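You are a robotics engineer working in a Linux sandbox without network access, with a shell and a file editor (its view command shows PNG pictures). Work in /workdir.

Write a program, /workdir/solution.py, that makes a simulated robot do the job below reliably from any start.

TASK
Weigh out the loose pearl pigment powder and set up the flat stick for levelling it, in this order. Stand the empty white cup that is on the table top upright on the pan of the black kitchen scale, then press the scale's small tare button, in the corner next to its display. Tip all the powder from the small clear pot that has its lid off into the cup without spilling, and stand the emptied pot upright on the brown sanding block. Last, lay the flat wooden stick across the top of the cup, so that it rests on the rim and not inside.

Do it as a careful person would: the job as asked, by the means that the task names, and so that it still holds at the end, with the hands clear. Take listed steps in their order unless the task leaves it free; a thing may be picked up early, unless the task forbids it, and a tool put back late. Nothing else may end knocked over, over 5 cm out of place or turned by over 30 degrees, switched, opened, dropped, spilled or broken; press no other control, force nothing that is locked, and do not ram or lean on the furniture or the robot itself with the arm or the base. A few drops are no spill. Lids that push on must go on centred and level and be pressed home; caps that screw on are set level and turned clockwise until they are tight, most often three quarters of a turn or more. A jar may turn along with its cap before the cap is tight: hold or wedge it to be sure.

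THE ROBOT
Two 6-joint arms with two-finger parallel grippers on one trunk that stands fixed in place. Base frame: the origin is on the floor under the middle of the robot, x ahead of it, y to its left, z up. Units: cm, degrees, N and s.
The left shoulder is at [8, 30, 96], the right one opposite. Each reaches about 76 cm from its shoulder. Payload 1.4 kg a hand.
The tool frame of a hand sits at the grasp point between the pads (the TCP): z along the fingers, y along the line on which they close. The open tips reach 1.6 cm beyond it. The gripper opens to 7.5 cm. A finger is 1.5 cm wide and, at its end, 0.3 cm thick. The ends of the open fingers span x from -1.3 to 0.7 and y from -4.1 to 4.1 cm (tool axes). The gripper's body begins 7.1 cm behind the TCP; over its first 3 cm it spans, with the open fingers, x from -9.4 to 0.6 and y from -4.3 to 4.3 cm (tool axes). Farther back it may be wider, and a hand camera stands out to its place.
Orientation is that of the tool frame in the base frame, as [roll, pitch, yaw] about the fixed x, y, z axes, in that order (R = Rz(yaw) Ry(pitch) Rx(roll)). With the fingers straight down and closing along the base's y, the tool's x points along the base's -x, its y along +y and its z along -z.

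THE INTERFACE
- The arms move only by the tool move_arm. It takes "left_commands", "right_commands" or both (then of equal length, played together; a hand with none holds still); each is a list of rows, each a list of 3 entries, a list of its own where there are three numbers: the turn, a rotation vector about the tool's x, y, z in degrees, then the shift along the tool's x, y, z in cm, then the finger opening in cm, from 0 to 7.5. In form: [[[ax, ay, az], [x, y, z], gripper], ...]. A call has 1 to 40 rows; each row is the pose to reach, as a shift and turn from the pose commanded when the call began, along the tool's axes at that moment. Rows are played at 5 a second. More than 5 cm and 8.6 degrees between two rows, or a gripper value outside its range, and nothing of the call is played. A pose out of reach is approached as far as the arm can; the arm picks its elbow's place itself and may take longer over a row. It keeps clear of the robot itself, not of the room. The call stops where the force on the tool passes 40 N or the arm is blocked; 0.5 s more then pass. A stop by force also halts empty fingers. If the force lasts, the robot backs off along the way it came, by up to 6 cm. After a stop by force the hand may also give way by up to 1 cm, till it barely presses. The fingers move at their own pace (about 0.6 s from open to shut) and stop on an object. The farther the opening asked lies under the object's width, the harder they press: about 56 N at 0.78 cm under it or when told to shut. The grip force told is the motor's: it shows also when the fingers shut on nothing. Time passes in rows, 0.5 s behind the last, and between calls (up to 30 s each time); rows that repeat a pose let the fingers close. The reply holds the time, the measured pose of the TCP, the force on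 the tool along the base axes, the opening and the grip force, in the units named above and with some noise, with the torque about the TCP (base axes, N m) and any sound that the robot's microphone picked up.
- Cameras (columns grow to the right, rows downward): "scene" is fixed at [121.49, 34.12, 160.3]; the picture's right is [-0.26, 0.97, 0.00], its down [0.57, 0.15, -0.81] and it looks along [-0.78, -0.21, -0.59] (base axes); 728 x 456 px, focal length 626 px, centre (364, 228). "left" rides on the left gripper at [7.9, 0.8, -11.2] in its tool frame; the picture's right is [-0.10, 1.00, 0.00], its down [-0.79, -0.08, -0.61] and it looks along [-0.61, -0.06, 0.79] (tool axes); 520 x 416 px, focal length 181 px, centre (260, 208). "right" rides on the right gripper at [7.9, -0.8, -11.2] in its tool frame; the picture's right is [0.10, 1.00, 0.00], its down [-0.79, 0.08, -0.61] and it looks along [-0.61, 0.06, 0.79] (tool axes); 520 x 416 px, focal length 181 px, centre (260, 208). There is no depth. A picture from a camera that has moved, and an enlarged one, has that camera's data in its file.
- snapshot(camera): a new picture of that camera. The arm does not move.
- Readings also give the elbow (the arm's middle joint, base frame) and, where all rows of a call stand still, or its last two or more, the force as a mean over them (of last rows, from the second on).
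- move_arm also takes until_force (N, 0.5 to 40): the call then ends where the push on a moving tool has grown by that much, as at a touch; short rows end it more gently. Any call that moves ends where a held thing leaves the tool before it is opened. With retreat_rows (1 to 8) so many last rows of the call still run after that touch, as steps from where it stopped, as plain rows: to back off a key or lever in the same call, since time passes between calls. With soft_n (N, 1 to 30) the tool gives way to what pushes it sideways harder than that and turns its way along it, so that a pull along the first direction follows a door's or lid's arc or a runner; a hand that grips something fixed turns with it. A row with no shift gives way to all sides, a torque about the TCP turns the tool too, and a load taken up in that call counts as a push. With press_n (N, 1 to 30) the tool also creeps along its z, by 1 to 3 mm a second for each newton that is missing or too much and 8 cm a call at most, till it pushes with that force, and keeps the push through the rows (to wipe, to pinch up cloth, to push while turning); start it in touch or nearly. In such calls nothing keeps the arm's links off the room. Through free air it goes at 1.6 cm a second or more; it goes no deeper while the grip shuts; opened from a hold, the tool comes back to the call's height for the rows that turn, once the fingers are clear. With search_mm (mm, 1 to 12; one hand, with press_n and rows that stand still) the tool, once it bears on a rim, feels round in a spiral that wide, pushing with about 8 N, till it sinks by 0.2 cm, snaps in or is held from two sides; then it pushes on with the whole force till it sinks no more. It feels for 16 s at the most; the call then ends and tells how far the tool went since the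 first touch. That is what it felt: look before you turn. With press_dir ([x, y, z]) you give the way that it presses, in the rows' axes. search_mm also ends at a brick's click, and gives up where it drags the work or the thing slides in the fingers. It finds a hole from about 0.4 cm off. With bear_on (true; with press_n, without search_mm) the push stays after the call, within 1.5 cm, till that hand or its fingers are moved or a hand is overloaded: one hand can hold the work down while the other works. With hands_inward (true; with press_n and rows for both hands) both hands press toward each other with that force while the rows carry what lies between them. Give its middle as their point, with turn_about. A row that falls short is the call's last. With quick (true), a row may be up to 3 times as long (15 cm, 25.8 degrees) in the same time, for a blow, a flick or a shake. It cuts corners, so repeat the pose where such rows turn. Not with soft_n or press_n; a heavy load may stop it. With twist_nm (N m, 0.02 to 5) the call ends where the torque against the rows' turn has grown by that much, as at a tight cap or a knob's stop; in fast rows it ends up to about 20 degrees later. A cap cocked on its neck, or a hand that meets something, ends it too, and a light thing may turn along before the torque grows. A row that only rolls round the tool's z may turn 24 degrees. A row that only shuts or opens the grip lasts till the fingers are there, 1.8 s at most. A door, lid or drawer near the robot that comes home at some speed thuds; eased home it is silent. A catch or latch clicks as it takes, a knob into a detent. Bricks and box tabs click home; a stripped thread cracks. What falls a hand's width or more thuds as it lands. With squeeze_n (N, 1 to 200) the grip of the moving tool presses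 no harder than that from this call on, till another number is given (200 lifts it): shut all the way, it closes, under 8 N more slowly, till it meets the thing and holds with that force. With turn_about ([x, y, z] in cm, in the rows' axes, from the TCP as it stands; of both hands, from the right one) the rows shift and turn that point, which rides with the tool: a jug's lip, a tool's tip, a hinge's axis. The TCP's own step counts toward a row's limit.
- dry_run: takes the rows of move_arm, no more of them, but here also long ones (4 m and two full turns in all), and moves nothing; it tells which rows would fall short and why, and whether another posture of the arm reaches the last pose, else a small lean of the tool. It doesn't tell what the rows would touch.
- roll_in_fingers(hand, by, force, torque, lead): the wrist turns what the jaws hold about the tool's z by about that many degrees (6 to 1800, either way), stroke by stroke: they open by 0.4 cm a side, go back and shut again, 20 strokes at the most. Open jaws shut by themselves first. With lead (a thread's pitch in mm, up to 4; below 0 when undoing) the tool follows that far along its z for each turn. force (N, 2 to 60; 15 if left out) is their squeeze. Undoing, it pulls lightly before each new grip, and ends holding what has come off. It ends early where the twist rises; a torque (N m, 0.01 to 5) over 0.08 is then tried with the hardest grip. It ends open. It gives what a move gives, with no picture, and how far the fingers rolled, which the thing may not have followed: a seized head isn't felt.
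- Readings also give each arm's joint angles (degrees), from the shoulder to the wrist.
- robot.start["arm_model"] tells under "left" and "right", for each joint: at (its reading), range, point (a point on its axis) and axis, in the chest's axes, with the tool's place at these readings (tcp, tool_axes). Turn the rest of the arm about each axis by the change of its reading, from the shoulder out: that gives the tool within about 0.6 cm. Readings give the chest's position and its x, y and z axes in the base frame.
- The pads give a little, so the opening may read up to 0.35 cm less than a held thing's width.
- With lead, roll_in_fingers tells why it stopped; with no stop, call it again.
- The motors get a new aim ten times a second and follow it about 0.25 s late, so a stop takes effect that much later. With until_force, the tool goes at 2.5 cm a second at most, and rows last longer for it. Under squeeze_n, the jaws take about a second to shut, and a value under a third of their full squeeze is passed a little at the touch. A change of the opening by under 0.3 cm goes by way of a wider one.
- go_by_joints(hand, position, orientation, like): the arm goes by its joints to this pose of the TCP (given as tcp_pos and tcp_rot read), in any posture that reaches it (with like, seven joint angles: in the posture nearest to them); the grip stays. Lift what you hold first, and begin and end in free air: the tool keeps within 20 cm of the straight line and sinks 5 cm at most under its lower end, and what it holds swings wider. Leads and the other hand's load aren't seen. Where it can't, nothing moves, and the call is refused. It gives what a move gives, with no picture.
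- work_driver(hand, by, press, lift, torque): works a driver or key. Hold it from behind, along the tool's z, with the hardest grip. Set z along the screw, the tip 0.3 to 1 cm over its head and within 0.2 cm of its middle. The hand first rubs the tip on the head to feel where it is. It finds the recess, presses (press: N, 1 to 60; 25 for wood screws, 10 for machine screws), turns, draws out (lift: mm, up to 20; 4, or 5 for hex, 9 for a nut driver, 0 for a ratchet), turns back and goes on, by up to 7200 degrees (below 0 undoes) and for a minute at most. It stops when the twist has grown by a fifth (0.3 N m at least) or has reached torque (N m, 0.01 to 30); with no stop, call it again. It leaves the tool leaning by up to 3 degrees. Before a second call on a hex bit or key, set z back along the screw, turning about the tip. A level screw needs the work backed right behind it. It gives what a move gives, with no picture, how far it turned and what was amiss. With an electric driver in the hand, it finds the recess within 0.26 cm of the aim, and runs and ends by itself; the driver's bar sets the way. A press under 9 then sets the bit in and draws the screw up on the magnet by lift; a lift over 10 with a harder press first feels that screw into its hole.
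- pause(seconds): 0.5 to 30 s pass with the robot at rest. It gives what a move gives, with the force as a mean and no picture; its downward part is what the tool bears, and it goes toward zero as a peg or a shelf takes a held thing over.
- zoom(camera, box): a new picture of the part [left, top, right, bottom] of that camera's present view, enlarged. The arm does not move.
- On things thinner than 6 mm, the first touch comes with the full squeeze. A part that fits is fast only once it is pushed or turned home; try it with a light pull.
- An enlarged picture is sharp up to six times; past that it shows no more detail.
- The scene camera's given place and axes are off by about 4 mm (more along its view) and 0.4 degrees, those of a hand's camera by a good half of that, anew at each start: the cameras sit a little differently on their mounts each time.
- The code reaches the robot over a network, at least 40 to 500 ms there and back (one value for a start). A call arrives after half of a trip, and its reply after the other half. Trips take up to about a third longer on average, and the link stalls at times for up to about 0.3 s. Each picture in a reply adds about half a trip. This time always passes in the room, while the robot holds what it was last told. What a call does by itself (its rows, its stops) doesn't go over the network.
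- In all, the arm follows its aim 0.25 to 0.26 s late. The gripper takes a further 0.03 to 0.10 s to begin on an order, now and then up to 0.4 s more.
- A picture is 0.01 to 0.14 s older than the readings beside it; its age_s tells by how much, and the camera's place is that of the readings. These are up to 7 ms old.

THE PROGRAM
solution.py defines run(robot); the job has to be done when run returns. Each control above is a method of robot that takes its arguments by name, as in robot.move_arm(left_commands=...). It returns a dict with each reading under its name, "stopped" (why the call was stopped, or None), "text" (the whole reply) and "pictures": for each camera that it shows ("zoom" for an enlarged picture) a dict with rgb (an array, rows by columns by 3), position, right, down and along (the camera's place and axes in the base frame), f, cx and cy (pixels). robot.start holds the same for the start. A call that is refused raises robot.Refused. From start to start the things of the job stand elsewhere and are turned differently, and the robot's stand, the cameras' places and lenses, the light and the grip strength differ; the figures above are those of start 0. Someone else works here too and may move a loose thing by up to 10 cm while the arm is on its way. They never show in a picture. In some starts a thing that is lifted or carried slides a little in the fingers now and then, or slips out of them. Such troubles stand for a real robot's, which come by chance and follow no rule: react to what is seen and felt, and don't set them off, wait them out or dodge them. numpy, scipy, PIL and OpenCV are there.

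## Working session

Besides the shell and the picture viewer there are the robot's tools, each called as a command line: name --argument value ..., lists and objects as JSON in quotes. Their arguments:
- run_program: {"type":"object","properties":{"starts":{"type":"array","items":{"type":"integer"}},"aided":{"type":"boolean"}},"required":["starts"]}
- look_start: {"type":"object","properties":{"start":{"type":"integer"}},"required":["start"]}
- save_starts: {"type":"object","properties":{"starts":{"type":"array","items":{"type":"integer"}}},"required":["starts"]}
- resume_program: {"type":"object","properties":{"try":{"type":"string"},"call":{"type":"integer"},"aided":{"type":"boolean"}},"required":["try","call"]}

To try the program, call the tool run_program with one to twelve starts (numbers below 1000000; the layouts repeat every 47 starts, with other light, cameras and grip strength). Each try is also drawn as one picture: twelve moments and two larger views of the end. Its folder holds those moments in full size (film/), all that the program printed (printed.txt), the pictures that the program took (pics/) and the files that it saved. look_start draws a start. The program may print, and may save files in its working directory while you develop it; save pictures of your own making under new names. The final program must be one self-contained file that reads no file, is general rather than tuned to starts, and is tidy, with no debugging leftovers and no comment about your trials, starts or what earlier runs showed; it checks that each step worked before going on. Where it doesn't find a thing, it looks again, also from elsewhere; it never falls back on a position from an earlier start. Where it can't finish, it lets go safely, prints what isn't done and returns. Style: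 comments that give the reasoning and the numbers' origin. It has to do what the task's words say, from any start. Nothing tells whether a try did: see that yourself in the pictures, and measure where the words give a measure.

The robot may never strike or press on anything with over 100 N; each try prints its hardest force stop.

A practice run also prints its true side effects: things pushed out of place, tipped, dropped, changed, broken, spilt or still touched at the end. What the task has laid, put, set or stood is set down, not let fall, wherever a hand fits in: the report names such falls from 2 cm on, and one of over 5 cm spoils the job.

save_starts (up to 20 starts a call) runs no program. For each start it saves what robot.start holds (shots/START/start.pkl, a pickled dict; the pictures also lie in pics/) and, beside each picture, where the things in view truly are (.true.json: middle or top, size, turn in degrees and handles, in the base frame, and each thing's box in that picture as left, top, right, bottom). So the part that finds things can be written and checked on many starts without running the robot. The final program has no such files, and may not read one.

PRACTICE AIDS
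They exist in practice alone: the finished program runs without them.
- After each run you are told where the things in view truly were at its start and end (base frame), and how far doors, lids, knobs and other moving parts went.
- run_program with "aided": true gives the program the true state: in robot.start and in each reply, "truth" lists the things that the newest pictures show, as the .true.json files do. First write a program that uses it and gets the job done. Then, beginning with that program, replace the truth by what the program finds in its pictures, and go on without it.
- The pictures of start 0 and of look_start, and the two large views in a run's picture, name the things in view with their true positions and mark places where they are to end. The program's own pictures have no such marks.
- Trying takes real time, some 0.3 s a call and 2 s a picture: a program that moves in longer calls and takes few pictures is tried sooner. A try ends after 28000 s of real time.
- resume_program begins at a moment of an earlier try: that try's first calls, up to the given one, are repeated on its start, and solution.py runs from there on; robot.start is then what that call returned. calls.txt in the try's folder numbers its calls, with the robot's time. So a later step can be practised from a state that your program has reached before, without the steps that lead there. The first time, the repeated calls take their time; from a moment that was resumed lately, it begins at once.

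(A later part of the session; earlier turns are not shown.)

```bash
cd /workdir && cat dev/build.sh && wc -l dev/parts/* dev/note.py dev/hooks.py && cat dev/parts/10_geo.py dev/parts/20_arm.py
```

```text
cd /workdir; cat dev/parts/10_geo.py dev/note.py $(ls dev/parts/*.py | grep -v 10_geo) dev/hooks.py > solution.py; python3 -c "import ast;ast.parse(open('solution.py').read())"
   89 dev/parts/10_geo.py
  178 dev/parts/20_arm.py
  102 dev/parts/25_view.py
  143 dev/parts/30_cal.py
  200 dev/parts/35_things.py
  175 dev/parts/40_plan.py
   55 dev/parts/42_pour.py
   92 dev/parts/80_eyes.py
  342 dev/parts/90_job.py
    5 dev/note.py
   53 dev/hooks.py
 1434 total
import cv2
import numpy as np
from scipy.optimize import least_squares
from scipy.spatial.distance import cdist
from scipy.spatial.transform import Rotation

BENCH = 90.0
FAR = 87.0
UP = np.array([0.0, 0.0, 1.0])


class Trouble(Exception):
    """A step that cannot be finished."""


class Lost(Exception):
    """The thing is no longer in the fingers."""


class Hindered(Exception):
    """The thing is still held, but the step has to begin again."""


def turn(vector):
    """Rotation matrices of rotation vectors in degrees (one or many)."""
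    vector = np.asarray(vector, float)
    flat = Rotation.from_rotvec(vector.reshape(-1, 3), degrees=True).as_matrix()
    return flat.reshape(vector.shape + (3,))


def about(axis, angle):
    """Rotation matrices about the coordinate axis 0, 1 or 2."""
    return turn(np.multiply.outer(angle, np.eye(3)[axis]))


def turn_of(matrix):
    """Rotation vectors, in degrees, of rotation matrices or poses."""
    return Rotation.from_matrix(matrix[..., :3, :3]).as_rotvec(degrees=True)


def pose(rotation=np.eye(3), place=(0, 0, 0)):
    place = np.asarray(place, float)
    out = np.zeros(np.broadcast_shapes(rotation.shape[:-2], place.shape[:-1]) + (4, 4))
    out[..., :3, :3], out[..., :3, 3], out[..., 3, 3] = rotation, place, 1
    return out


def shifted(frame, by):
    return pose(place=by) @ frame


def apply(frame, points):
    """Points (m, 3) of a frame, or of many frames, in the outer axes."""
    return np.asarray(points, float) @ np.swapaxes(frame[..., :3, :3], -1, -2) + frame[..., None, :3, 3]


def heading(angle):
    angle = np.radians(angle)
    return np.stack([np.cos(angle), np.sin(angle), 0 * angle], -1)


def bearing(vector):
    return np.degrees(np.arctan2(vector[..., 1], vector[..., 0]))


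def wrap(angle):
    return (angle + 180) % 360 - 180


def grid(*axes):
    return np.stack(np.meshgrid(*axes, indexing="ij"), -1).reshape(-1, len(axes)).astype(float)


def pointing(yaw, pitch, roll=0.0):
    """Tool axes with the fingers `pitch` degrees from straight down, towards `yaw`."""
    return about(2, yaw) @ about(1, 180 - pitch) @ about(2, roll)


def blend(a, b, n):
    """n poses along the straight line from a (left out) to b."""
    t = np.arange(1, n + 1)[:, None] / n
    return pose(a[:3, :3] @ turn(t * turn_of(np.linalg.inv(a) @ b)), a[:3, 3] + t * (b - a)[:3, 3])


def line(a, b, step=1.0):
    """The straight way from a to b in steps of `step` cm (or three times as many degrees)."""
    size = max(np.linalg.norm((b - a)[:3, 3]), np.linalg.norm(turn_of(np.linalg.inv(a) @ b)) / 3)
    return blend(a, b, int(size / step) + 1)


JOINTS = [0, 1, 3, 4, 5, 6]
SLACK = np.array([0.25, 0.55, 0.45, 0.25, 0.3, 0.3])


def hand_balls(gap):
    """The hand as balls (x, y, z, radius) in the tool frame."""
    balls = []
    for z, back, thick in [(1.3, -0.6, 0.5), (0.5, -1.2, 0.6), (-0.5, -2.0, 0.9), (-2, -3.2, 1.6),
                           (-3.8, -5.3, 2.4), (-5.8, -9.2, 3.0)]:
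        r = thick / 2
        for x in np.linspace(0.7 - r, back + r, int((0.7 - back) / (1.6 * r + 0.3)) + 1):
            balls += [(x, side * (gap / 2 + r), z, r) for side in (-1, 1)]
    balls += [(x, y, -8.4, 1.7) for x in (-0.9, -4.4, -7.9) for y in (-3, 0, 3)]
    balls += [(-4.4, 0, z, 3.1) for z in (-11, -14, -17)]
    balls += [(x, 0, -12.2, 1.0) for x in (0, 2, 4, 6)]
    balls += [(8.6, y, -12.1, 1.8) for y in (-0.8, 0.8)]
    return np.array(balls)


class Arm:
    def __init__(self, robot, side):
        self.robot, self.side, self.reply = robot, side, robot.start
        self.out = 1 if side == "left" else -1
        self.grip, self.slack = 7.5, np.zeros(6)
        self.offset, self.sag = np.zeros(6), np.zeros(6)
        model, chest = robot.start["arm_model"][side], np.array(robot.start["chest position"])
        self.low, self.high = np.array(model["range"])[JOINTS].T
        self.zero = np.array(model["at"])[JOINTS]
        self.points = np.array(model["point"])[JOINTS] + chest
        self.axes = np.array(model["axis"])[JOINTS]
        tool = pose(Rotation.from_matrix(np.transpose(model["tool_axes"])).as_matrix(), model["tcp"] + chest)
        upright = np.array([0, 0, 0, 0, 90.0, 0])
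        links = self.links(upright)
        self.tool = links[-1] @ tool
        self.points = np.array([apply(f, [p])[0] for f, p in zip(links, self.points)])
        self.axes = np.round([f[:3, :3] @ a for f, a in zip(links, self.axes)])
        self.zero = upright
        self.base = self.points[0]
        self.wrist = np.array([self.points[5, 0], self.base[1], self.points[4, 2]])

    def links(self, q):
        frame, out = np.eye(4), []
        for j, (point, axis) in enumerate(zip(self.points, self.axes)):
            rotation = turn(np.multiply.outer(q[..., j] - self.zero[j], axis))
            frame = frame @ pose(rotation, point - rotation @ point)
            out.append(frame)
        return out

    def forward(self, q):
        return self.links(q)[-1] @ self.tool

    def inverse(self, frame):
        hand = frame @ np.linalg.inv(self.tool)
        wrist = apply(hand, [self.wrist])[..., 0, :] - self.base
        swing = bearing(wrist)
        lean, yaw, roll = Rotation.from_matrix(about(2, -swing) @ hand[..., :3, :3]).as_euler("YXZ").T
        chain = np.diff(np.vstack([self.points[:4], self.wrist]), axis=0)
        foot, upper, fore, last = chain[:, 2] + 1j * chain[:, 0]
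        w = wrist[..., 2] + 1j * np.hypot(wrist[..., 0], wrist[..., 1]) - foot - last * np.exp(1j * lean)
        cosine = (abs(w) ** 2 - abs(upper) ** 2 - abs(fore) ** 2) / (2 * abs(upper * fore))
        elbow = np.arccos(np.clip(cosine, -1, 1)) - np.angle(fore / upper)
        shoulder = np.angle(w / (upper + fore * np.exp(1j * elbow)))
        q = np.degrees(np.stack([np.radians(swing) * self.axes[0, 2], shoulder, elbow, lean - shoulder - elbow,
                                 yaw * self.axes[4, 0], roll * self.axes[5, 2]], -1))
        q[..., 3] = wrap(q[..., 3])
        return q + self.zero, abs(upper) + abs(fore) - abs(w)

    def levers(self, q):
        links = self.links(q)
        centre = apply(links[-1] @ self.tool, [(-4.4, 0, -10)])[..., 0, :]
        return np.stack([(np.cross(centre - apply(f, [p])[..., 0, :], -UP) * (f[..., :3, :3] @ a)).sum(-1)
                         for f, p, a in zip(links, self.points, self.axes)], -1)

    def true_pose(self, q):
        return self.forward(q + self.offset + self.sag * self.levers(q))

    def readings_for(self, frames):
        q = self.inverse(frames)[0] - self.offset
        return q - self.sag * self.levers(q)

    def ease(self, frames):
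        """Room left to the reach, in cm; 3 degrees to a joint's end count as 1 cm."""
        q, spare = self.inverse(frames)
        q = q - self.offset
        return np.minimum(spare, (np.minimum(q - self.low, self.high - q).min(-1) - 2) / 3)

    def balls(self, frames, gap):
        """Hand, wrist and forearm at these tool poses, as (centres, radii)."""
        links = self.links(self.inverse(frames)[0])
        elbow, knuckle = self.points[2], self.points[3]
        hand = hand_balls(gap)
        parts = [apply(frames, hand[:, :3]),
                 apply(links[2], elbow + np.outer([0, 0.25, 0.5, 0.75, 1], knuckle - elbow)),
                 apply(links[3], [self.points[4] + (-1.5, 0, 0), self.points[4] + (-0.5, 0, -4.5)])]
        return np.concatenate(parts, -2), np.r_[hand[:, 3], [4.0] * 5, 3.7, 3.7]

    def body(self):
        """The whole arm as it stands, as balls a little larger than life."""
        centres, radii = self.balls(self.now, self.gap)
        elbow = centres[-7]
        limbs = np.concatenate([np.linspace(self.base, elbow, 10), np.linspace(elbow, centres[-3], 10)])
        return np.concatenate([centres, limbs]), np.r_[radii + 0.35, [5.0] * 20]

    @property
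    def q(self):
        rotation = Rotation.from_euler("xyz", self.reply[self.side + "_tcp_rot"], degrees=True).as_matrix()
        read = self.inverse(pose(rotation, self.reply[self.side + "_tcp_pos"]))[0]
        joints = np.array(self.reply[self.side + "_joint angles"])[JOINTS]
        return read if abs(read - joints).max() < 0.3 else joints

    @property
    def now(self):
        return self.true_pose(self.q)

    @property
    def gap(self):
        return self.reply[self.side + "_finger_gap"]

    def rows(self, joints):
        """The present aim and the rows to command for these joint readings."""
        here = self.q
        rows = [self.forward(here + self.slack)]
        for q in joints:
            self.slack = np.clip(self.slack + q - here, -SLACK, SLACK)
            rows.extend(line(rows[-1], self.forward(q + self.slack), 2.7))
            here = q
        return np.array(rows)

    def follow(self, frames):
        return play({self: self.readings_for(np.asarray(frames))})

    def go(self, *goals, step=1.0, within=None):
        """Along straight lines through these poses; `within` (cm) has the last one corrected that finely."""
        done = self.follow(np.concatenate([line(a, b, step) for a, b in zip((self.now,) + goals, goals)]))
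        return done and (within is None or self.settle(goals[-1], within))

    def settle(self, goal, within=0.15):
        for k in range(3):
            note("  settle", k, (self.now - goal)[:3, 3])
            if np.linalg.norm((self.now - goal)[:3, 3]) < within:
                break
            if not self.follow([goal]):
                return False
        return True

    def fingers(self, opening, rows=5, squeeze=200, steps=1):
        openings = list(np.linspace(self.gap, opening, steps + 1)[1:].clip(0, 7.5)) + [opening] * rows
        self.grip = opening
        commands = [[[0, 0, 0], [0, 0, 0], float(g)] for g in openings]
        self.reply = self.robot.move_arm(**{self.side + "_commands": commands}, squeeze_n=squeeze)
        return self.gap

    def polar(self, swing, distance, height, pitch, yaw=0, roll=0):
        place = self.base + distance * heading(swing)
        place[2] = height
        return pose(pointing(swing + yaw, pitch, roll), place)



def play(moves):
    """Play joint readings on one arm or on both; False if the robot stopped short."""
    rows = {arm: arm.rows(joints) for arm, joints in moves.items()}
    count = max(len(r) for r in rows.values())
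    for k in range(1, count, 40):
        commands = {}
        for arm, r in rows.items():
            steps = r[np.minimum(np.arange(k - 1, min(k + 40, count)), len(r) - 1)]
            steps = np.linalg.inv(steps[0]) @ steps[1:]
            commands[arm.side + "_commands"] = [[turn_of(s).tolist(), s[:3, 3].tolist(), float(arm.grip)] for s in steps]
        reply = arm.robot.move_arm(**commands)
        for arm in moves:
            arm.reply = reply
            arm.slack = arm.slack * (not reply["stopped"])
        if reply["stopped"]:
            note("stopped", reply["stopped"])
            return False
    return True
```

```bash
cd /workdir && cat dev/parts/25_view.py dev/parts/30_cal.py
```

```text
class View:
    """A picture with the best known pose of its camera (x right, y down, z along)."""

    def __init__(self, picture, correct=lambda given: given):
        self.shape = picture["rgb"].shape[:2]
        axes = np.transpose([picture[k] for k in ("right", "down", "along")])
        self.given = pose(Rotation.from_matrix(axes).as_matrix(), picture["position"])
        self.frame = correct(self.given)
        self.lens = np.array([[picture["f"], 0, picture["cx"] - 0.5], [0, picture["f"], picture["cy"] - 0.5], [0, 0, 1]])
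        rgb = np.float32(picture["rgb"])
        sample = rgb[::4, ::4].reshape(-1, 3)
        palest = sample[sample[:, 2] >= np.percentile(sample[:, 2], 85)]
        self.colour = rgb / np.median(palest, axis=0).clip(20)
        self.rgb = np.uint8((200 * self.colour).clip(0, 255))
        self.depth = np.full(self.shape, 1e3, np.float32)
        self.maps = {}

    @property
    def eye(self):
        return self.frame[:3, 3]

    @property
    def hidden(self):
        return self.depth < 1e3

    def project(self, points, frame=None):
        frame = self.frame if frame is None else frame
        p = (points - frame[:3, 3]) @ (frame[:3, :3] @ self.lens.T)
        depth = np.maximum(p[..., 2], 0.5)
        return np.where(p[..., 2:] > 0.5, p[..., :2] / depth[..., None], -1e4), depth

    def rays(self, pixels):
        pixels = np.asarray(pixels, float)
        return np.concatenate([pixels, np.ones_like(pixels[..., :1])], -1) @ (self.frame[:3, :3] @ np.linalg.inv(self.lens)).T

    def on_level(self, pixels, z):
        rays = self.rays(pixels)
        return self.eye + rays * ((z - self.eye[2]) / rays[..., 2:])

    def homography(self, corner, cell):
        """From the pixels of a plan (rows along x, columns along y) to the picture."""
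        plan = np.column_stack([(0, cell, 0), (cell, 0, 0), corner - self.eye])
        return self.lens @ self.frame[:3, :3].T @ plan

    def plan(self, image, corner, cell, shape, border=cv2.BORDER_CONSTANT):
        return cv2.warpPerspective(image, self.homography(corner, cell), shape[::-1],
                                   flags=cv2.INTER_LINEAR | cv2.WARP_INVERSE_MAP, borderMode=border)

    def cover(self, points, radii):
        """Note that these balls, and no others, hide what lies behind them."""
        pixels, depths = self.project(points)
        self.depth = np.full(self.shape, 1e3, np.float32)
        for k in np.argsort(-depths):
            if depths[k] > radii[k] + 0.5 and abs(pixels[k]).max() < 5e3:
                size = int(self.lens[0, 0] * radii[k] / depths[k])
                cv2.circle(self.depth, pixels[k].astype(int).tolist(), size, depths[k] + 0.8, -1)

    def edges(self, blur):
        """Edge directions as unit vectors at twice their angle, so that light and dark sides count alike."""
        if blur not in self.maps:
            sigma = max(0.7, blur / 4)
            smooth = [cv2.GaussianBlur(np.sqrt(self.colour), (0, 0), s) for s in (sigma, 3 * sigma + 1)]
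            square, soft = (((cv2.Sobel(s, -1, 0, 1) - 1j * cv2.Sobel(s, -1, 1, 0)) ** 2).sum(2) for s in smooth)
            power = abs(square)
            sharp = (power - 1.5 * abs(soft)).clip(0)
            grain = 3 * np.percentile(power[::3, ::3], 35) + 0.002
            unit = square / (power + 1e-9) * sharp / (0.7 * sharp + 0.3 * cv2.dilate(sharp, np.ones((3, 3))) + grain)
            field = cv2.GaussianBlur(np.float32(np.dstack([unit.real, unit.imag])), (0, 0), blur) * blur ** 0.7
            self.maps[blur] = field / np.linalg.norm(field, axis=2, keepdims=True).clip(1)
        return self.maps[blur]

    def paint(self, name, per_cm):
        """How far, from 0 to 1, each pixel has the named colour."""
        size = 2 * int(0.3 * per_cm + 1) + 1 if name == "line" else 0
        if (name, size) not in self.maps:
            red, _, blue = np.moveaxis(cv2.GaussianBlur(self.colour, (0, 0), 0.55), 2, 0) + 0.02
            warmth, light = 1 - blue / red, np.maximum(red, blue)
            if name == "line":
                terms = [(0.95 - light / cv2.morphologyEx(light, cv2.MORPH_CLOSE, np.ones((size, size)))) / 0.25, (0.6 - light) / 0.15]
            else:
                terms = {"dark": [(0.55 - light) / 0.2, (0.45 - warmth) / 0.15],
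                         "pale": [(light - 0.25) / 0.15, (0.22 - abs(warmth)) / 0.08],
                         "warm": [(light - 0.25) / 0.1, (warmth - 0.1) / 0.1]}[name]
            self.maps[name, size] = np.float32(np.prod(np.clip(terms, 0, 1), axis=0))
        return self.maps[name, size]

    def sees(self, points):
        """The pixels of these points, and whether they are in the picture and not hidden."""
        pixels, depth = self.project(points)
        pixels = np.float32(pixels)
        return pixels, cv2.remap(self.depth, pixels, None, cv2.INTER_NEAREST) > depth


def mosaic(tiles):
    """One picture of the four quarter zooms (by rows); each has its own exposure, evened out at the seams."""
    def joined(a, b):
        return np.hstack([a, b * np.median((a[:, -1] + 1.0) / (b[:, 0] + 1.0))])

    rows = [joined(a["rgb"], b["rgb"]).swapaxes(0, 1) for a, b in (tiles[:2], tiles[2:])]
    return dict(tiles[0], rgb=joined(*rows).swapaxes(0, 1))


def speckles(rgb, size):
    blue = cv2.GaussianBlur(rgb[..., 2], (0, 0), 0.6)
    return np.clip(1 - blue / (cv2.medianBlur(blue, size) + 1.0), -0.05, 0.3).astype(np.float32)


def bare_bench(rgb, valid, size, margin):
    smooth = cv2.medianBlur(rgb, size).astype(np.float32)
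    value = smooth.max(2)
    pale = valid & (value > 0.55 * np.percentile(value[valid], 85)) & (value - smooth.min(2) < 0.22 * value)
    return cv2.erode(pale.astype(np.uint8), np.ones((margin, margin))) > 0


class BenchMap:
    CORNER, CELL, SHAPE = np.array([25.0, -85.0, BENCH]), 0.15, (600, 1130)

    def __init__(self, view):
        self.source = view.frame
        flat = view.plan(view.rgb, self.CORNER, self.CELL, self.SHAPE, cv2.BORDER_REPLICATE)
        seen = view.plan(np.float32(~view.hidden), self.CORNER, self.CELL, self.SHAPE) > 0.5
        self.valid = bare_bench(flat, seen, 21, 13)
        self.spots = speckles(flat, 25) * self.valid
        self.front = self.CORNER[0] + self.CELL * np.argmax(self.valid.mean(1) > 0.15) - 1.5

    def scores(self, view, spots, reach, half, blur):
        height, width = view.shape
        warp = view.homography(self.CORNER, self.CELL)
        fine = cv2.warpPerspective(self.spots, np.array([[2, 0, 0.5], [0, 2, 0.5], [0, 0, 1]]) @ warp, (2 * width, 2 * height))
        rays = view.rays(np.indices((width, height)).T)
        valid = cv2.warpPerspective(np.uint8(self.valid), warp, (width, height), flags=cv2.INTER_NEAREST) > 0
        valid &= (rays[..., 2] < -0.22 * np.linalg.norm(rays, axis=2)) & ~view.hidden
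        expected = cv2.GaussianBlur(cv2.resize(fine, (width, height), interpolation=cv2.INTER_AREA) * valid, (0, 0), blur)
        seen = np.pad(cv2.GaussianBlur(spots, (0, 0), blur), reach)
        seen += np.random.default_rng(0).normal(0, 0.002, seen.shape).astype(np.float32)
        valid[:half], valid[-half:], valid[:, :half], valid[:, -half:] = 0, 0, 0, 0
        corners = cv2.goodFeaturesToTrack(expected, 160, 0.01, 10, mask=np.uint8(valid), blockSize=7)
        corners = np.zeros((0, 2), int) if corners is None else corners.reshape(-1, 2).astype(int)
        maps = [cv2.matchTemplate(seen[v - half:v + half + 2 * reach + 1, u - half:u + half + 2 * reach + 1],
                                  expected[v - half:v + half + 1, u - half:u + half + 1], cv2.TM_CCOEFF_NORMED)
                for u, v in corners]
        return corners, np.array(maps)

    def match(self, view, rough):
        """Spots of the map and the pixels that show them; moves view.frame to fit."""
        height, width = view.shape
        downward = view.rays(np.indices((width, height)).T)[..., 2] < -0.1
        if (downward & ~view.hidden).mean() < 0.05:
            return None
        spots, expected_eye = speckles(view.rgb, 19) * bare_bench(view.rgb, downward & ~view.hidden, 15, 9), view.eye
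        if rough:
            corners, maps = self.scores(view, spots, 40, 20, 1.6)
            if len(corners) < 10:
                return None
            votes = np.clip([cv2.dilate(m, np.ones((5, 5))) - 0.3 for m in maps], 0, 1) ** 2
            turns = grid(*[np.arange(-9.6, 10, 0.8)] * 3)
            turns = turn(turns[np.linalg.norm(turns, axis=1) < 10])
            p = view.rays(corners) @ view.frame[:3, :3] @ turns @ view.lens.T
            at = np.round(p[..., :2] / p[..., 2:] - corners + 40).astype(int)
            inside, at = ((at >= 0) & (at <= 80)).all(2), at.clip(0, 80)
            total = (votes[np.arange(len(corners)), at[..., 1], at[..., 0]] * inside).sum(1)
            view.frame = view.frame @ pose(turns[total.argmax()])
        for reach, half, blur in [(8, 14, 1.0), (3, 12, 0.7), (2, 12, 0.7)]:
            points, pixels = [], []
            for corner, m in zip(*self.scores(view, spots, reach, half, blur)):
                v, u = np.unravel_index(m.argmax(), m.shape)
                if m[v, u] > 0.55 and min(u, v) > 0 and max(u, v) < 2 * reach:
                    peak = [0.5 * (a - c) / (a - 2 * b + c - 1e-9) for a, b, c in (m[v, u - 1:u + 2], m[v - 1:v + 2, u])]
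                    points.append(view.on_level(corner, BENCH))
                    pixels.append(corner + np.array([u, v]) - reach + peak)
            if len(points) < 10:
                return None
            points, pixels = np.array(points), np.array(pixels)

            def misfit(x):
                frame = view.frame @ nudge(x)
                return np.r_[(view.project(points, frame)[0] - pixels).ravel(), (frame[:3, 3] - expected_eye) / 2]

            fit = least_squares(misfit, np.zeros(6), loss="cauchy", f_scale=1.0 if reach > 4 else 0.4)
            view.frame = view.frame @ nudge(fit.x)
        good = np.linalg.norm(fit.fun[:-3].reshape(-1, 2), axis=1) < 0.8
        return (points[good], pixels[good]) if good.sum() >= 10 and good.mean() > 0.6 else None


def nudge(x):
    return pose(turn(x[:3]), x[3:6])


class Calibration:
    SCENE = [0.4, 0.4, 0.4, 0.4, 0.4, 0.8]
    ARM = [0.6, 0.6, 0.8, 3, 3, 3] + [0.001, 0.012, 0.012, 0.03, 0.03, 0.01] + [0.25] * 3 + [0.2, 0.2, 0.3]

    def __init__(self, arms):
        self.arms, self.map, self.records = arms, None, []
        self.spread = np.array(self.SCENE + self.ARM * len(arms))
        self.x = np.zeros(len(self.spread))
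        self.adopt(self.x)

    def adopt(self, x):
        x = x * self.spread
        self.scene = nudge(x[:6])
        for arm, part in zip(self.arms, x[6:].reshape(len(self.arms), -1)):
            arm.offset, arm.sag, arm.mount = part[:6], part[6:12], nudge(part[12:])

    def count(self, arm):
        return sum(record["arm"] is arm for record in self.records)

    def add(self, arm, view):
        q, believed = arm.q, view.frame
        matched = self.map.match(view, rough=self.count(arm) < 4)
        found, view.frame = view.frame, believed
        if matched is None:
            note("no match", arm.side)
            return False
        points, pixels = matched
        base = view.project(points, found)[0]
        slope = np.array([(view.project(points, found @ nudge(d))[0] - base).ravel() / 0.01 for d in 0.01 * np.eye(6)]).T
        doubt = 0.4 ** 2 * np.linalg.inv(slope.T @ slope) + np.diag([0.12] * 3 + [0.07] * 3) ** 2
        weights = np.linalg.inv(np.linalg.cholesky(doubt)) @ np.linalg.pinv(slope)
        source = self.map.source
        self.records.append({"arm": arm, "q": q, "view": view, "seat": np.linalg.inv(arm.forward(q)) @ view.given,
                             "rays": (points - source[:3, 3]) @ source[:3, :3], "pixels": pixels, "weights": weights})
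        return True

    def misfits(self, x):
        self.adopt(x)
        scene, out = self.map.source @ self.scene, []
        for arm in self.arms:
            records = [r for r in self.records if r["arm"] is arm]
            tools = arm.true_pose(np.array([r["q"] for r in records])) if records else []
            for record, tool in zip(records, tools):
                rays = record["rays"] @ scene[:3, :3].T
                points = scene[:3, 3] + rays * ((BENCH - scene[2, 3]) / rays[:, 2:])
                pixels = record["view"].project(points, tool @ record["seat"] @ arm.mount)[0]
                out.append(record["weights"] @ (pixels - record["pixels"]).ravel())
        return np.concatenate(out + [x])

    def solve(self):
        fit = least_squares(self.misfits, self.x, loss="soft_l1", f_scale=2.0, ftol=1e-3)
        self.x = fit.x
        self.adopt(self.x)
        note("cal", [len(r["pixels"]) for r in self.records], np.linalg.norm(fit.fun[:-len(self.x)].reshape(-1, 6), axis=1))
```

```bash
cd /workdir && cat dev/parts/35_things.py
```

```text
SIZES = {"cup": (4.4, 4.4, 9.5), "pot": (2.8, 2.8, 4.4), "tin": (5.4, 5.4, 11.8), "lid": (2.75, 2.75, 1.1),
         "block": (5.5, 3.1, 3.0), "stick": (10.0, 1.25, 0.2), "scale": (11.0, 8.5, 1.8)}
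ROUND = ("cup", "pot", "tin", "lid")
TAPER = {"cup": 0.155}
PAN, BUTTON, DISPLAY = (1.8, 0, 1.8), (-8.6, -5.5, 2.1), (-8.5, 0, 1.8)
RESTS_ON = {"cup": ("scale",), "pot": ("tin", "block", "scale"), "stick": ("tin", "cup", "scale", "block")}
ENOUGH = {"cup": 0.22, "pot": 0.03, "tin": 0.2, "lid": 0.25, "block": 0.25, "stick": 0.22, "scale": 0.17}
SURE = 0.2


class Thing:
    def __init__(self, kind, frame, score=1.0):
        self.kind, self.frame, self.score = kind, frame, score
        self.size = SIZES[kind]

    def at(self, point):
        return apply(self.frame, [point])[0]

    @property
    def foot(self):
        return self.frame[:3, 3]

    @property
    def top(self):
        return self.at(self.size[2] * UP)

    @property
    def yaw(self):
        return bearing(self.frame[:3, 0])

    def turned_like(self, other):
        """The same thing with its axes, as far as its symmetry allows, along those of another."""
        by = other.yaw - self.yaw
        return Thing(self.kind, self.frame @ pose(about(2, by if self.kind in ROUND else 180 * round(by / 180))), self.score)

    def shift_from(self, other):
        """How far its ends lie from another's."""
        return max(np.linalg.norm(self.at((x, 0, 0)) - other.at((x, 0, 0))) for x in (-self.size[0], self.size[0]))

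    def distance(self, points):
        local = (points - self.foot) @ self.frame[:3, :3]
        length, width, height = self.size
        if self.kind in ROUND:
            taper = TAPER.get(self.kind, 0) * np.clip(height - local[..., 2], 0, height)
            side = np.hypot(local[..., 0], local[..., 1]) - length + taper
        else:
            x, y = abs(local[..., 0]) - length, abs(local[..., 1]) - width
            side = np.hypot(x.clip(0), y.clip(0)) + np.maximum(x, y).clip(max=0)
        rise = abs(local[..., 2] - height / 2) - height / 2
        return np.hypot(side.clip(0), rise.clip(0)) + np.maximum(side, rise).clip(max=0)

    def solid(self, step=1.0):
        """Points all through the thing, about `step` apart, in its own frame."""
        length, width, height = self.size
        points = grid(*[np.linspace(a, b, int((b - a) / step) + 2) for a, b in ((-length, length), (-width, width), (0, height))])
        return points[self.distance(apply(self.frame, points)) < 0.2 * step]


def strokes(points):
    """The pieces (..., n, 2, 3) of a line through the points."""
    return np.stack([points[..., :-1, :], points[..., 1:, :]], -2)


def rounded(length, width, corner, z, n, centre=(0, 0)):
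    """A rectangle with round corners, as n strokes of one length."""
    angle = np.arange(2.5, 360, 5)
    line = corner * heading(angle) + np.sign(heading(angle)) * (length - corner, width - corner, 0) + (*centre, z)
    line = np.vstack([line, line[:1]])
    run = np.r_[0, np.linalg.norm(np.diff(line, axis=0), axis=1).cumsum()]
    return strokes(np.transpose([np.interp(np.linspace(0, run[-1], n + 1), run, c) for c in line.T]))


def looks(kind, eyes):
    """What a thing shows to cameras at these places of its frame: its edges, and (colour, share, points)."""
    length, width, height = SIZES[kind]
    taper = TAPER.get(kind, 0)
    facing, away, above = bearing(eyes)[:, None], np.hypot(eyes[:, :1], eyes[:, 1:2]), eyes[:, 2:]

    def wall(radius, z, across, whole=False):
        """Points of a round wall; `across` runs from -1 to 1 between its two outlines."""
        half = np.degrees(np.arccos(np.clip((radius + taper * (above - z)) / away, -0.9, 0.9)))
        angle = facing + across * np.where(whole & (above > z), 180, half)
        return np.asarray(radius)[..., None] * heading(angle) + np.asarray(z)[..., None] * UP

    def ring(radius, z, n, whole=False, span=(-1, 1)):
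        return strokes(wall(radius, z, np.linspace(*span, n + 1), whole))

    def sides(low, high, n):
        radius, z = np.linspace(low, high, n + 1).T
        return np.concatenate([strokes(wall(radius, z, side)) for side in (-1, 1)], 1)

    def border(by, z, n):
        return rounded(length + by, width + by, width / 2, z, n)[:, 0]

    if kind == "cup":
        across, z = grid(np.linspace(-0.7, 0.7, 5), [2, 4, 6, 8.5]).T
        edges = [ring(4.28, 9.42, 36, True), ring(3.8, 6.15, 10), ring(2.85, 0.1, 8), sides((2.9, 0.4), (3.65, 5.8), 5), sides((3.85, 6.4), (4.15, 9.1), 3)]
        paints = [("pale", 0.4, wall(2.8 + taper * z, z, across)), ("pale", 0.3, wall(3.6, 9.0, np.linspace(-1, 1, 16), True))]
    elif kind == "pot":
        edges = [ring(2.65, 3.22, 28, True), ring(2.45, 4.4, 12, True, (0.5, 1.5)), ring(2.55, 0.05, 6), sides((2.78, 0.7), (2.78, 2.4), 3)]
        band = wall(2.65, 3.22, np.linspace(-1, 1, 30), True)
        paints = [("dark", 0.4, band), ("line", 0.4, band)]
    elif kind == "tin":
        edges = [ring(5.3, 11.8, 28, True), ring(5.35, 0.2, 14), sides((5.3, 1), (5.3, 11), 7)]
        paints = [("warm", 0.5, wall(5.3, 10.5, np.linspace(-0.8, 0.8, 12))), ("warm", -0.5, wall(5.3, 5, np.linspace(-0.8, 0.8, 6)))]
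    elif kind == "lid":
        edges = [ring(2.7, 1.1, 20, True), ring(2.75, 0, 10)]
        paints = [("dark", 0.5, rounded(1.8, 1.8, 1.8, 1.1, 8)[:, 0]), ("dark", -0.5, rounded(4, 4, 4, 0.5, 12)[:, 0])]
    elif kind == "block":
        edges = [rounded(length, width, 0.3, height, 44)]
        paints = [("warm", 0.7, grid(np.linspace(-4.8, 4.8, 5), [-2.4, 0, 2.4], [height])), ("warm", -0.7, border(3.0, 1.5, 16))]
    elif kind == "stick":
        edges = [rounded(length, width, width, 0.1, 60)]
        paints = [("warm", 0.7, grid(np.linspace(-9.2, 9.2, 9), [-0.6, 0.6], [0.1])), ("warm", -0.4, border(0.9, 0.1, 20))]
    else:
        edges = [rounded(length, width, 2.0, height, 48), rounded(1.22, 3.02, 0.01, height, 24, (-8.5, 0)),
                 rounded(0.85, 0.85, 0.85, 2.05, 10, BUTTON[:2])]
        paints = [("dark", 0.6, grid(np.linspace(-10, 10, 5), np.linspace(-7.5, 7.5, 4), [height])), ("dark", -0.6, border(2.5, 0.9, 20)),
                  ("pale", 0.2, grid([-8.5], [-2.4, 2.4], [height]))]
    return np.concatenate(edges, -3), paints


def likeness(kind, frames, views, coarse=0.1):
    """(How well the views show such a thing at each pose, how much of it is in sight); `coarse` is the misfit allowed."""
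    sums, counts = 0, 0
    for view in views:
        eyes = ((view.eye - frames[:, :3, 3])[:, None] @ frames[:, :3, :3])[:, 0]
        distance = np.linalg.norm(eyes, axis=1)
        per_cm = view.lens[0, 0] / np.median(distance)
        edges, paints = looks(kind, eyes)
        ends = apply(frames, edges.reshape(edges.shape[:-3] + (-1, 3)))
        pixels, seen = view.sees((ends[:, 0::2] + ends[:, 1::2]) / 2)
        along = view.project(ends)[0] @ (1, 1j)
        along = (along[:, 1::2] - along[:, 0::2]) ** 2
        field = cv2.remap(view.edges(2.0 ** np.clip(round(np.log2(coarse * per_cm)), 0, 3)), pixels, None, cv2.INTER_LINEAR)
        terms = [((field[..., 0] * along.real + field[..., 1] * along.imag) / (abs(along) + 1e-9), seen)]
        for name, share, points in paints:
            pixels, seen = view.sees(apply(frames, points))
            terms.append((share * (cv2.remap(view.paint(name, per_cm), pixels, None, cv2.INTER_LINEAR) - (share > 0)), seen))
        weight = 1.0 if kind in ROUND else np.clip((eyes[:, 2] - SIZES[kind][2]) / distance / 0.15 - 1, 0, 1)
        sums = sums + weight * np.array([(value * seen).mean(1) for value, seen in terms])
        counts = counts + weight * np.array([seen.mean(1) for _, seen in terms])
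    score = (sums / np.maximum(counts, 0.05)).sum(0) * np.minimum(1, counts[0] / 0.5)
    return score - 0.3 * np.clip(1 - counts[0] / 0.25, 0, 1), counts[0]


def refine(kind, frame, views, spread):
    """The best pose near this one; `spread` is the doubt about its turn and place, in its own axes."""
    random, mean, sigma = np.random.default_rng(0), np.zeros(6), np.ones(6)
    spread = np.array(spread, float)
    reach = spread * np.r_[np.radians(SIZES[kind])[[2, 2, 0]], 1, 1, 1]
    for _ in range(9):
        trials = (mean + sigma * random.normal(size=(40 * np.count_nonzero(spread), 6))) * (spread > 0)
        frames = frame @ pose(turn((trials * spread)[:, :3]), (trials * spread)[:, 3:])
        scores = likeness(kind, frames, views, 0.5 * (sigma * reach).max())[0] - 0.003 * (trials ** 2).sum(1)
        best = trials[np.argsort(-scores)[:len(trials) // 8]]
        mean, sigma = best.mean(0), 0.25 * sigma + 0.75 * best.std(0)
    frame = frame @ nudge(mean * spread)
    return Thing(kind, frame, likeness(kind, frame[None], views)[0][0])


def search(kind, centre, radius, views, others, front):
    """The likeliest poses, best first, of a thing that stands within `radius` of a place."""
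    step, turn_step, span = {"scale": (1.2, 8, 88), "block": (1.0, 15, 90), "stick": (0.7, 4, 90), "pot": (0.3, 0, 0)}.get(kind, (0.5, 0, 0))
    feet = grid(*[np.arange(-radius, radius + step, step)] * 2, [0])
    feet = feet[np.linalg.norm(feet, axis=1) <= radius] + (*centre[:2], BENCH)
    feet = feet[(feet[:, 0] > front) & (feet[:, 0] < FAR)]
    for other in sorted(others, key=lambda thing: thing.top[2]):
        inside = other.distance(feet * (1, 1, 0) + (other.top[2] - 0.05) * UP)
        if other.kind in RESTS_ON.get(kind, ()):
            feet[inside < 0, 2] = other.top[2]
        elif other.kind != "stick" and kind not in RESTS_ON.get(other.kind, ()):
            apart = (feet[:, 2] > other.top[2]) | (feet[:, 2] + SIZES[kind][2] < other.foot[2])
            feet = feet[apart | (inside > SIZES[kind][1] - 1)]
    frames = pose(about(2, np.arange(-span, span + 1, turn_step or 1)), feet[:, None]).reshape(-1, 4, 4)
    if not len(frames):
        return []
    scores = np.concatenate([likeness(kind, part, views, 0.35 * step)[0] for part in np.array_split(frames, len(frames) // 2000 + 1)])
    found = []
    for _ in range(6):
        best = frames[scores.argmax()]
        found.append(refine(kind, best, views, [0, 0, turn_step / 2, step / 2, step / 2, 0]))
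        apart = (frames[:, :3, 3] - best[:3, 3]) @ best[:3, :3] / (SIZES[kind][0] / SIZES[kind][1], 1, 1)
        scores[(np.linalg.norm(apart, axis=1) < 3 * step) & (abs(frames[:, :3, 0] @ best[:3, 0]) > 0.9)] = -9
    return sorted(found, key=lambda thing: -thing.score)


def search_held(kind, expected, tool, views):
    """The likeliest pose of a held thing, which may have slid along the pads and swivelled between them."""
    turn_step, spread = {"cup": (4, [3, 3, 0, 0.4, 0.4, 0.4]), "pot": (7.5, [3, 3, 0, 0.3, 0.3, 0.3]),
                         "stick": (2, [0, 1, 2, 0.5, 0.5, 0.1])}[kind]
    slides = grid(np.arange(-3.5, 3.6, 0.5), [0], np.arange(-3.5, 3.6, 0.5), np.arange(-32, 33, turn_step))
    frames = tool @ pose(about(1, slides[:, 3]), slides[:, :3]) @ np.linalg.inv(tool) @ expected
    unlikely = 0.02 * np.linalg.norm(slides[:, :3], axis=1) + 0.002 * abs(slides[:, 3])
    scores = likeness(kind, frames, views, 0.3)[0] - unlikely
    found = [(refine(kind, expected, views, spread), 0)]
    found += [(refine(kind, frames[k], views, spread), unlikely[k] + 0.02) for k in np.argsort(-scores)[:3]]
    return max(found, key=lambda pair: pair[0].score - pair[1])[0]
```

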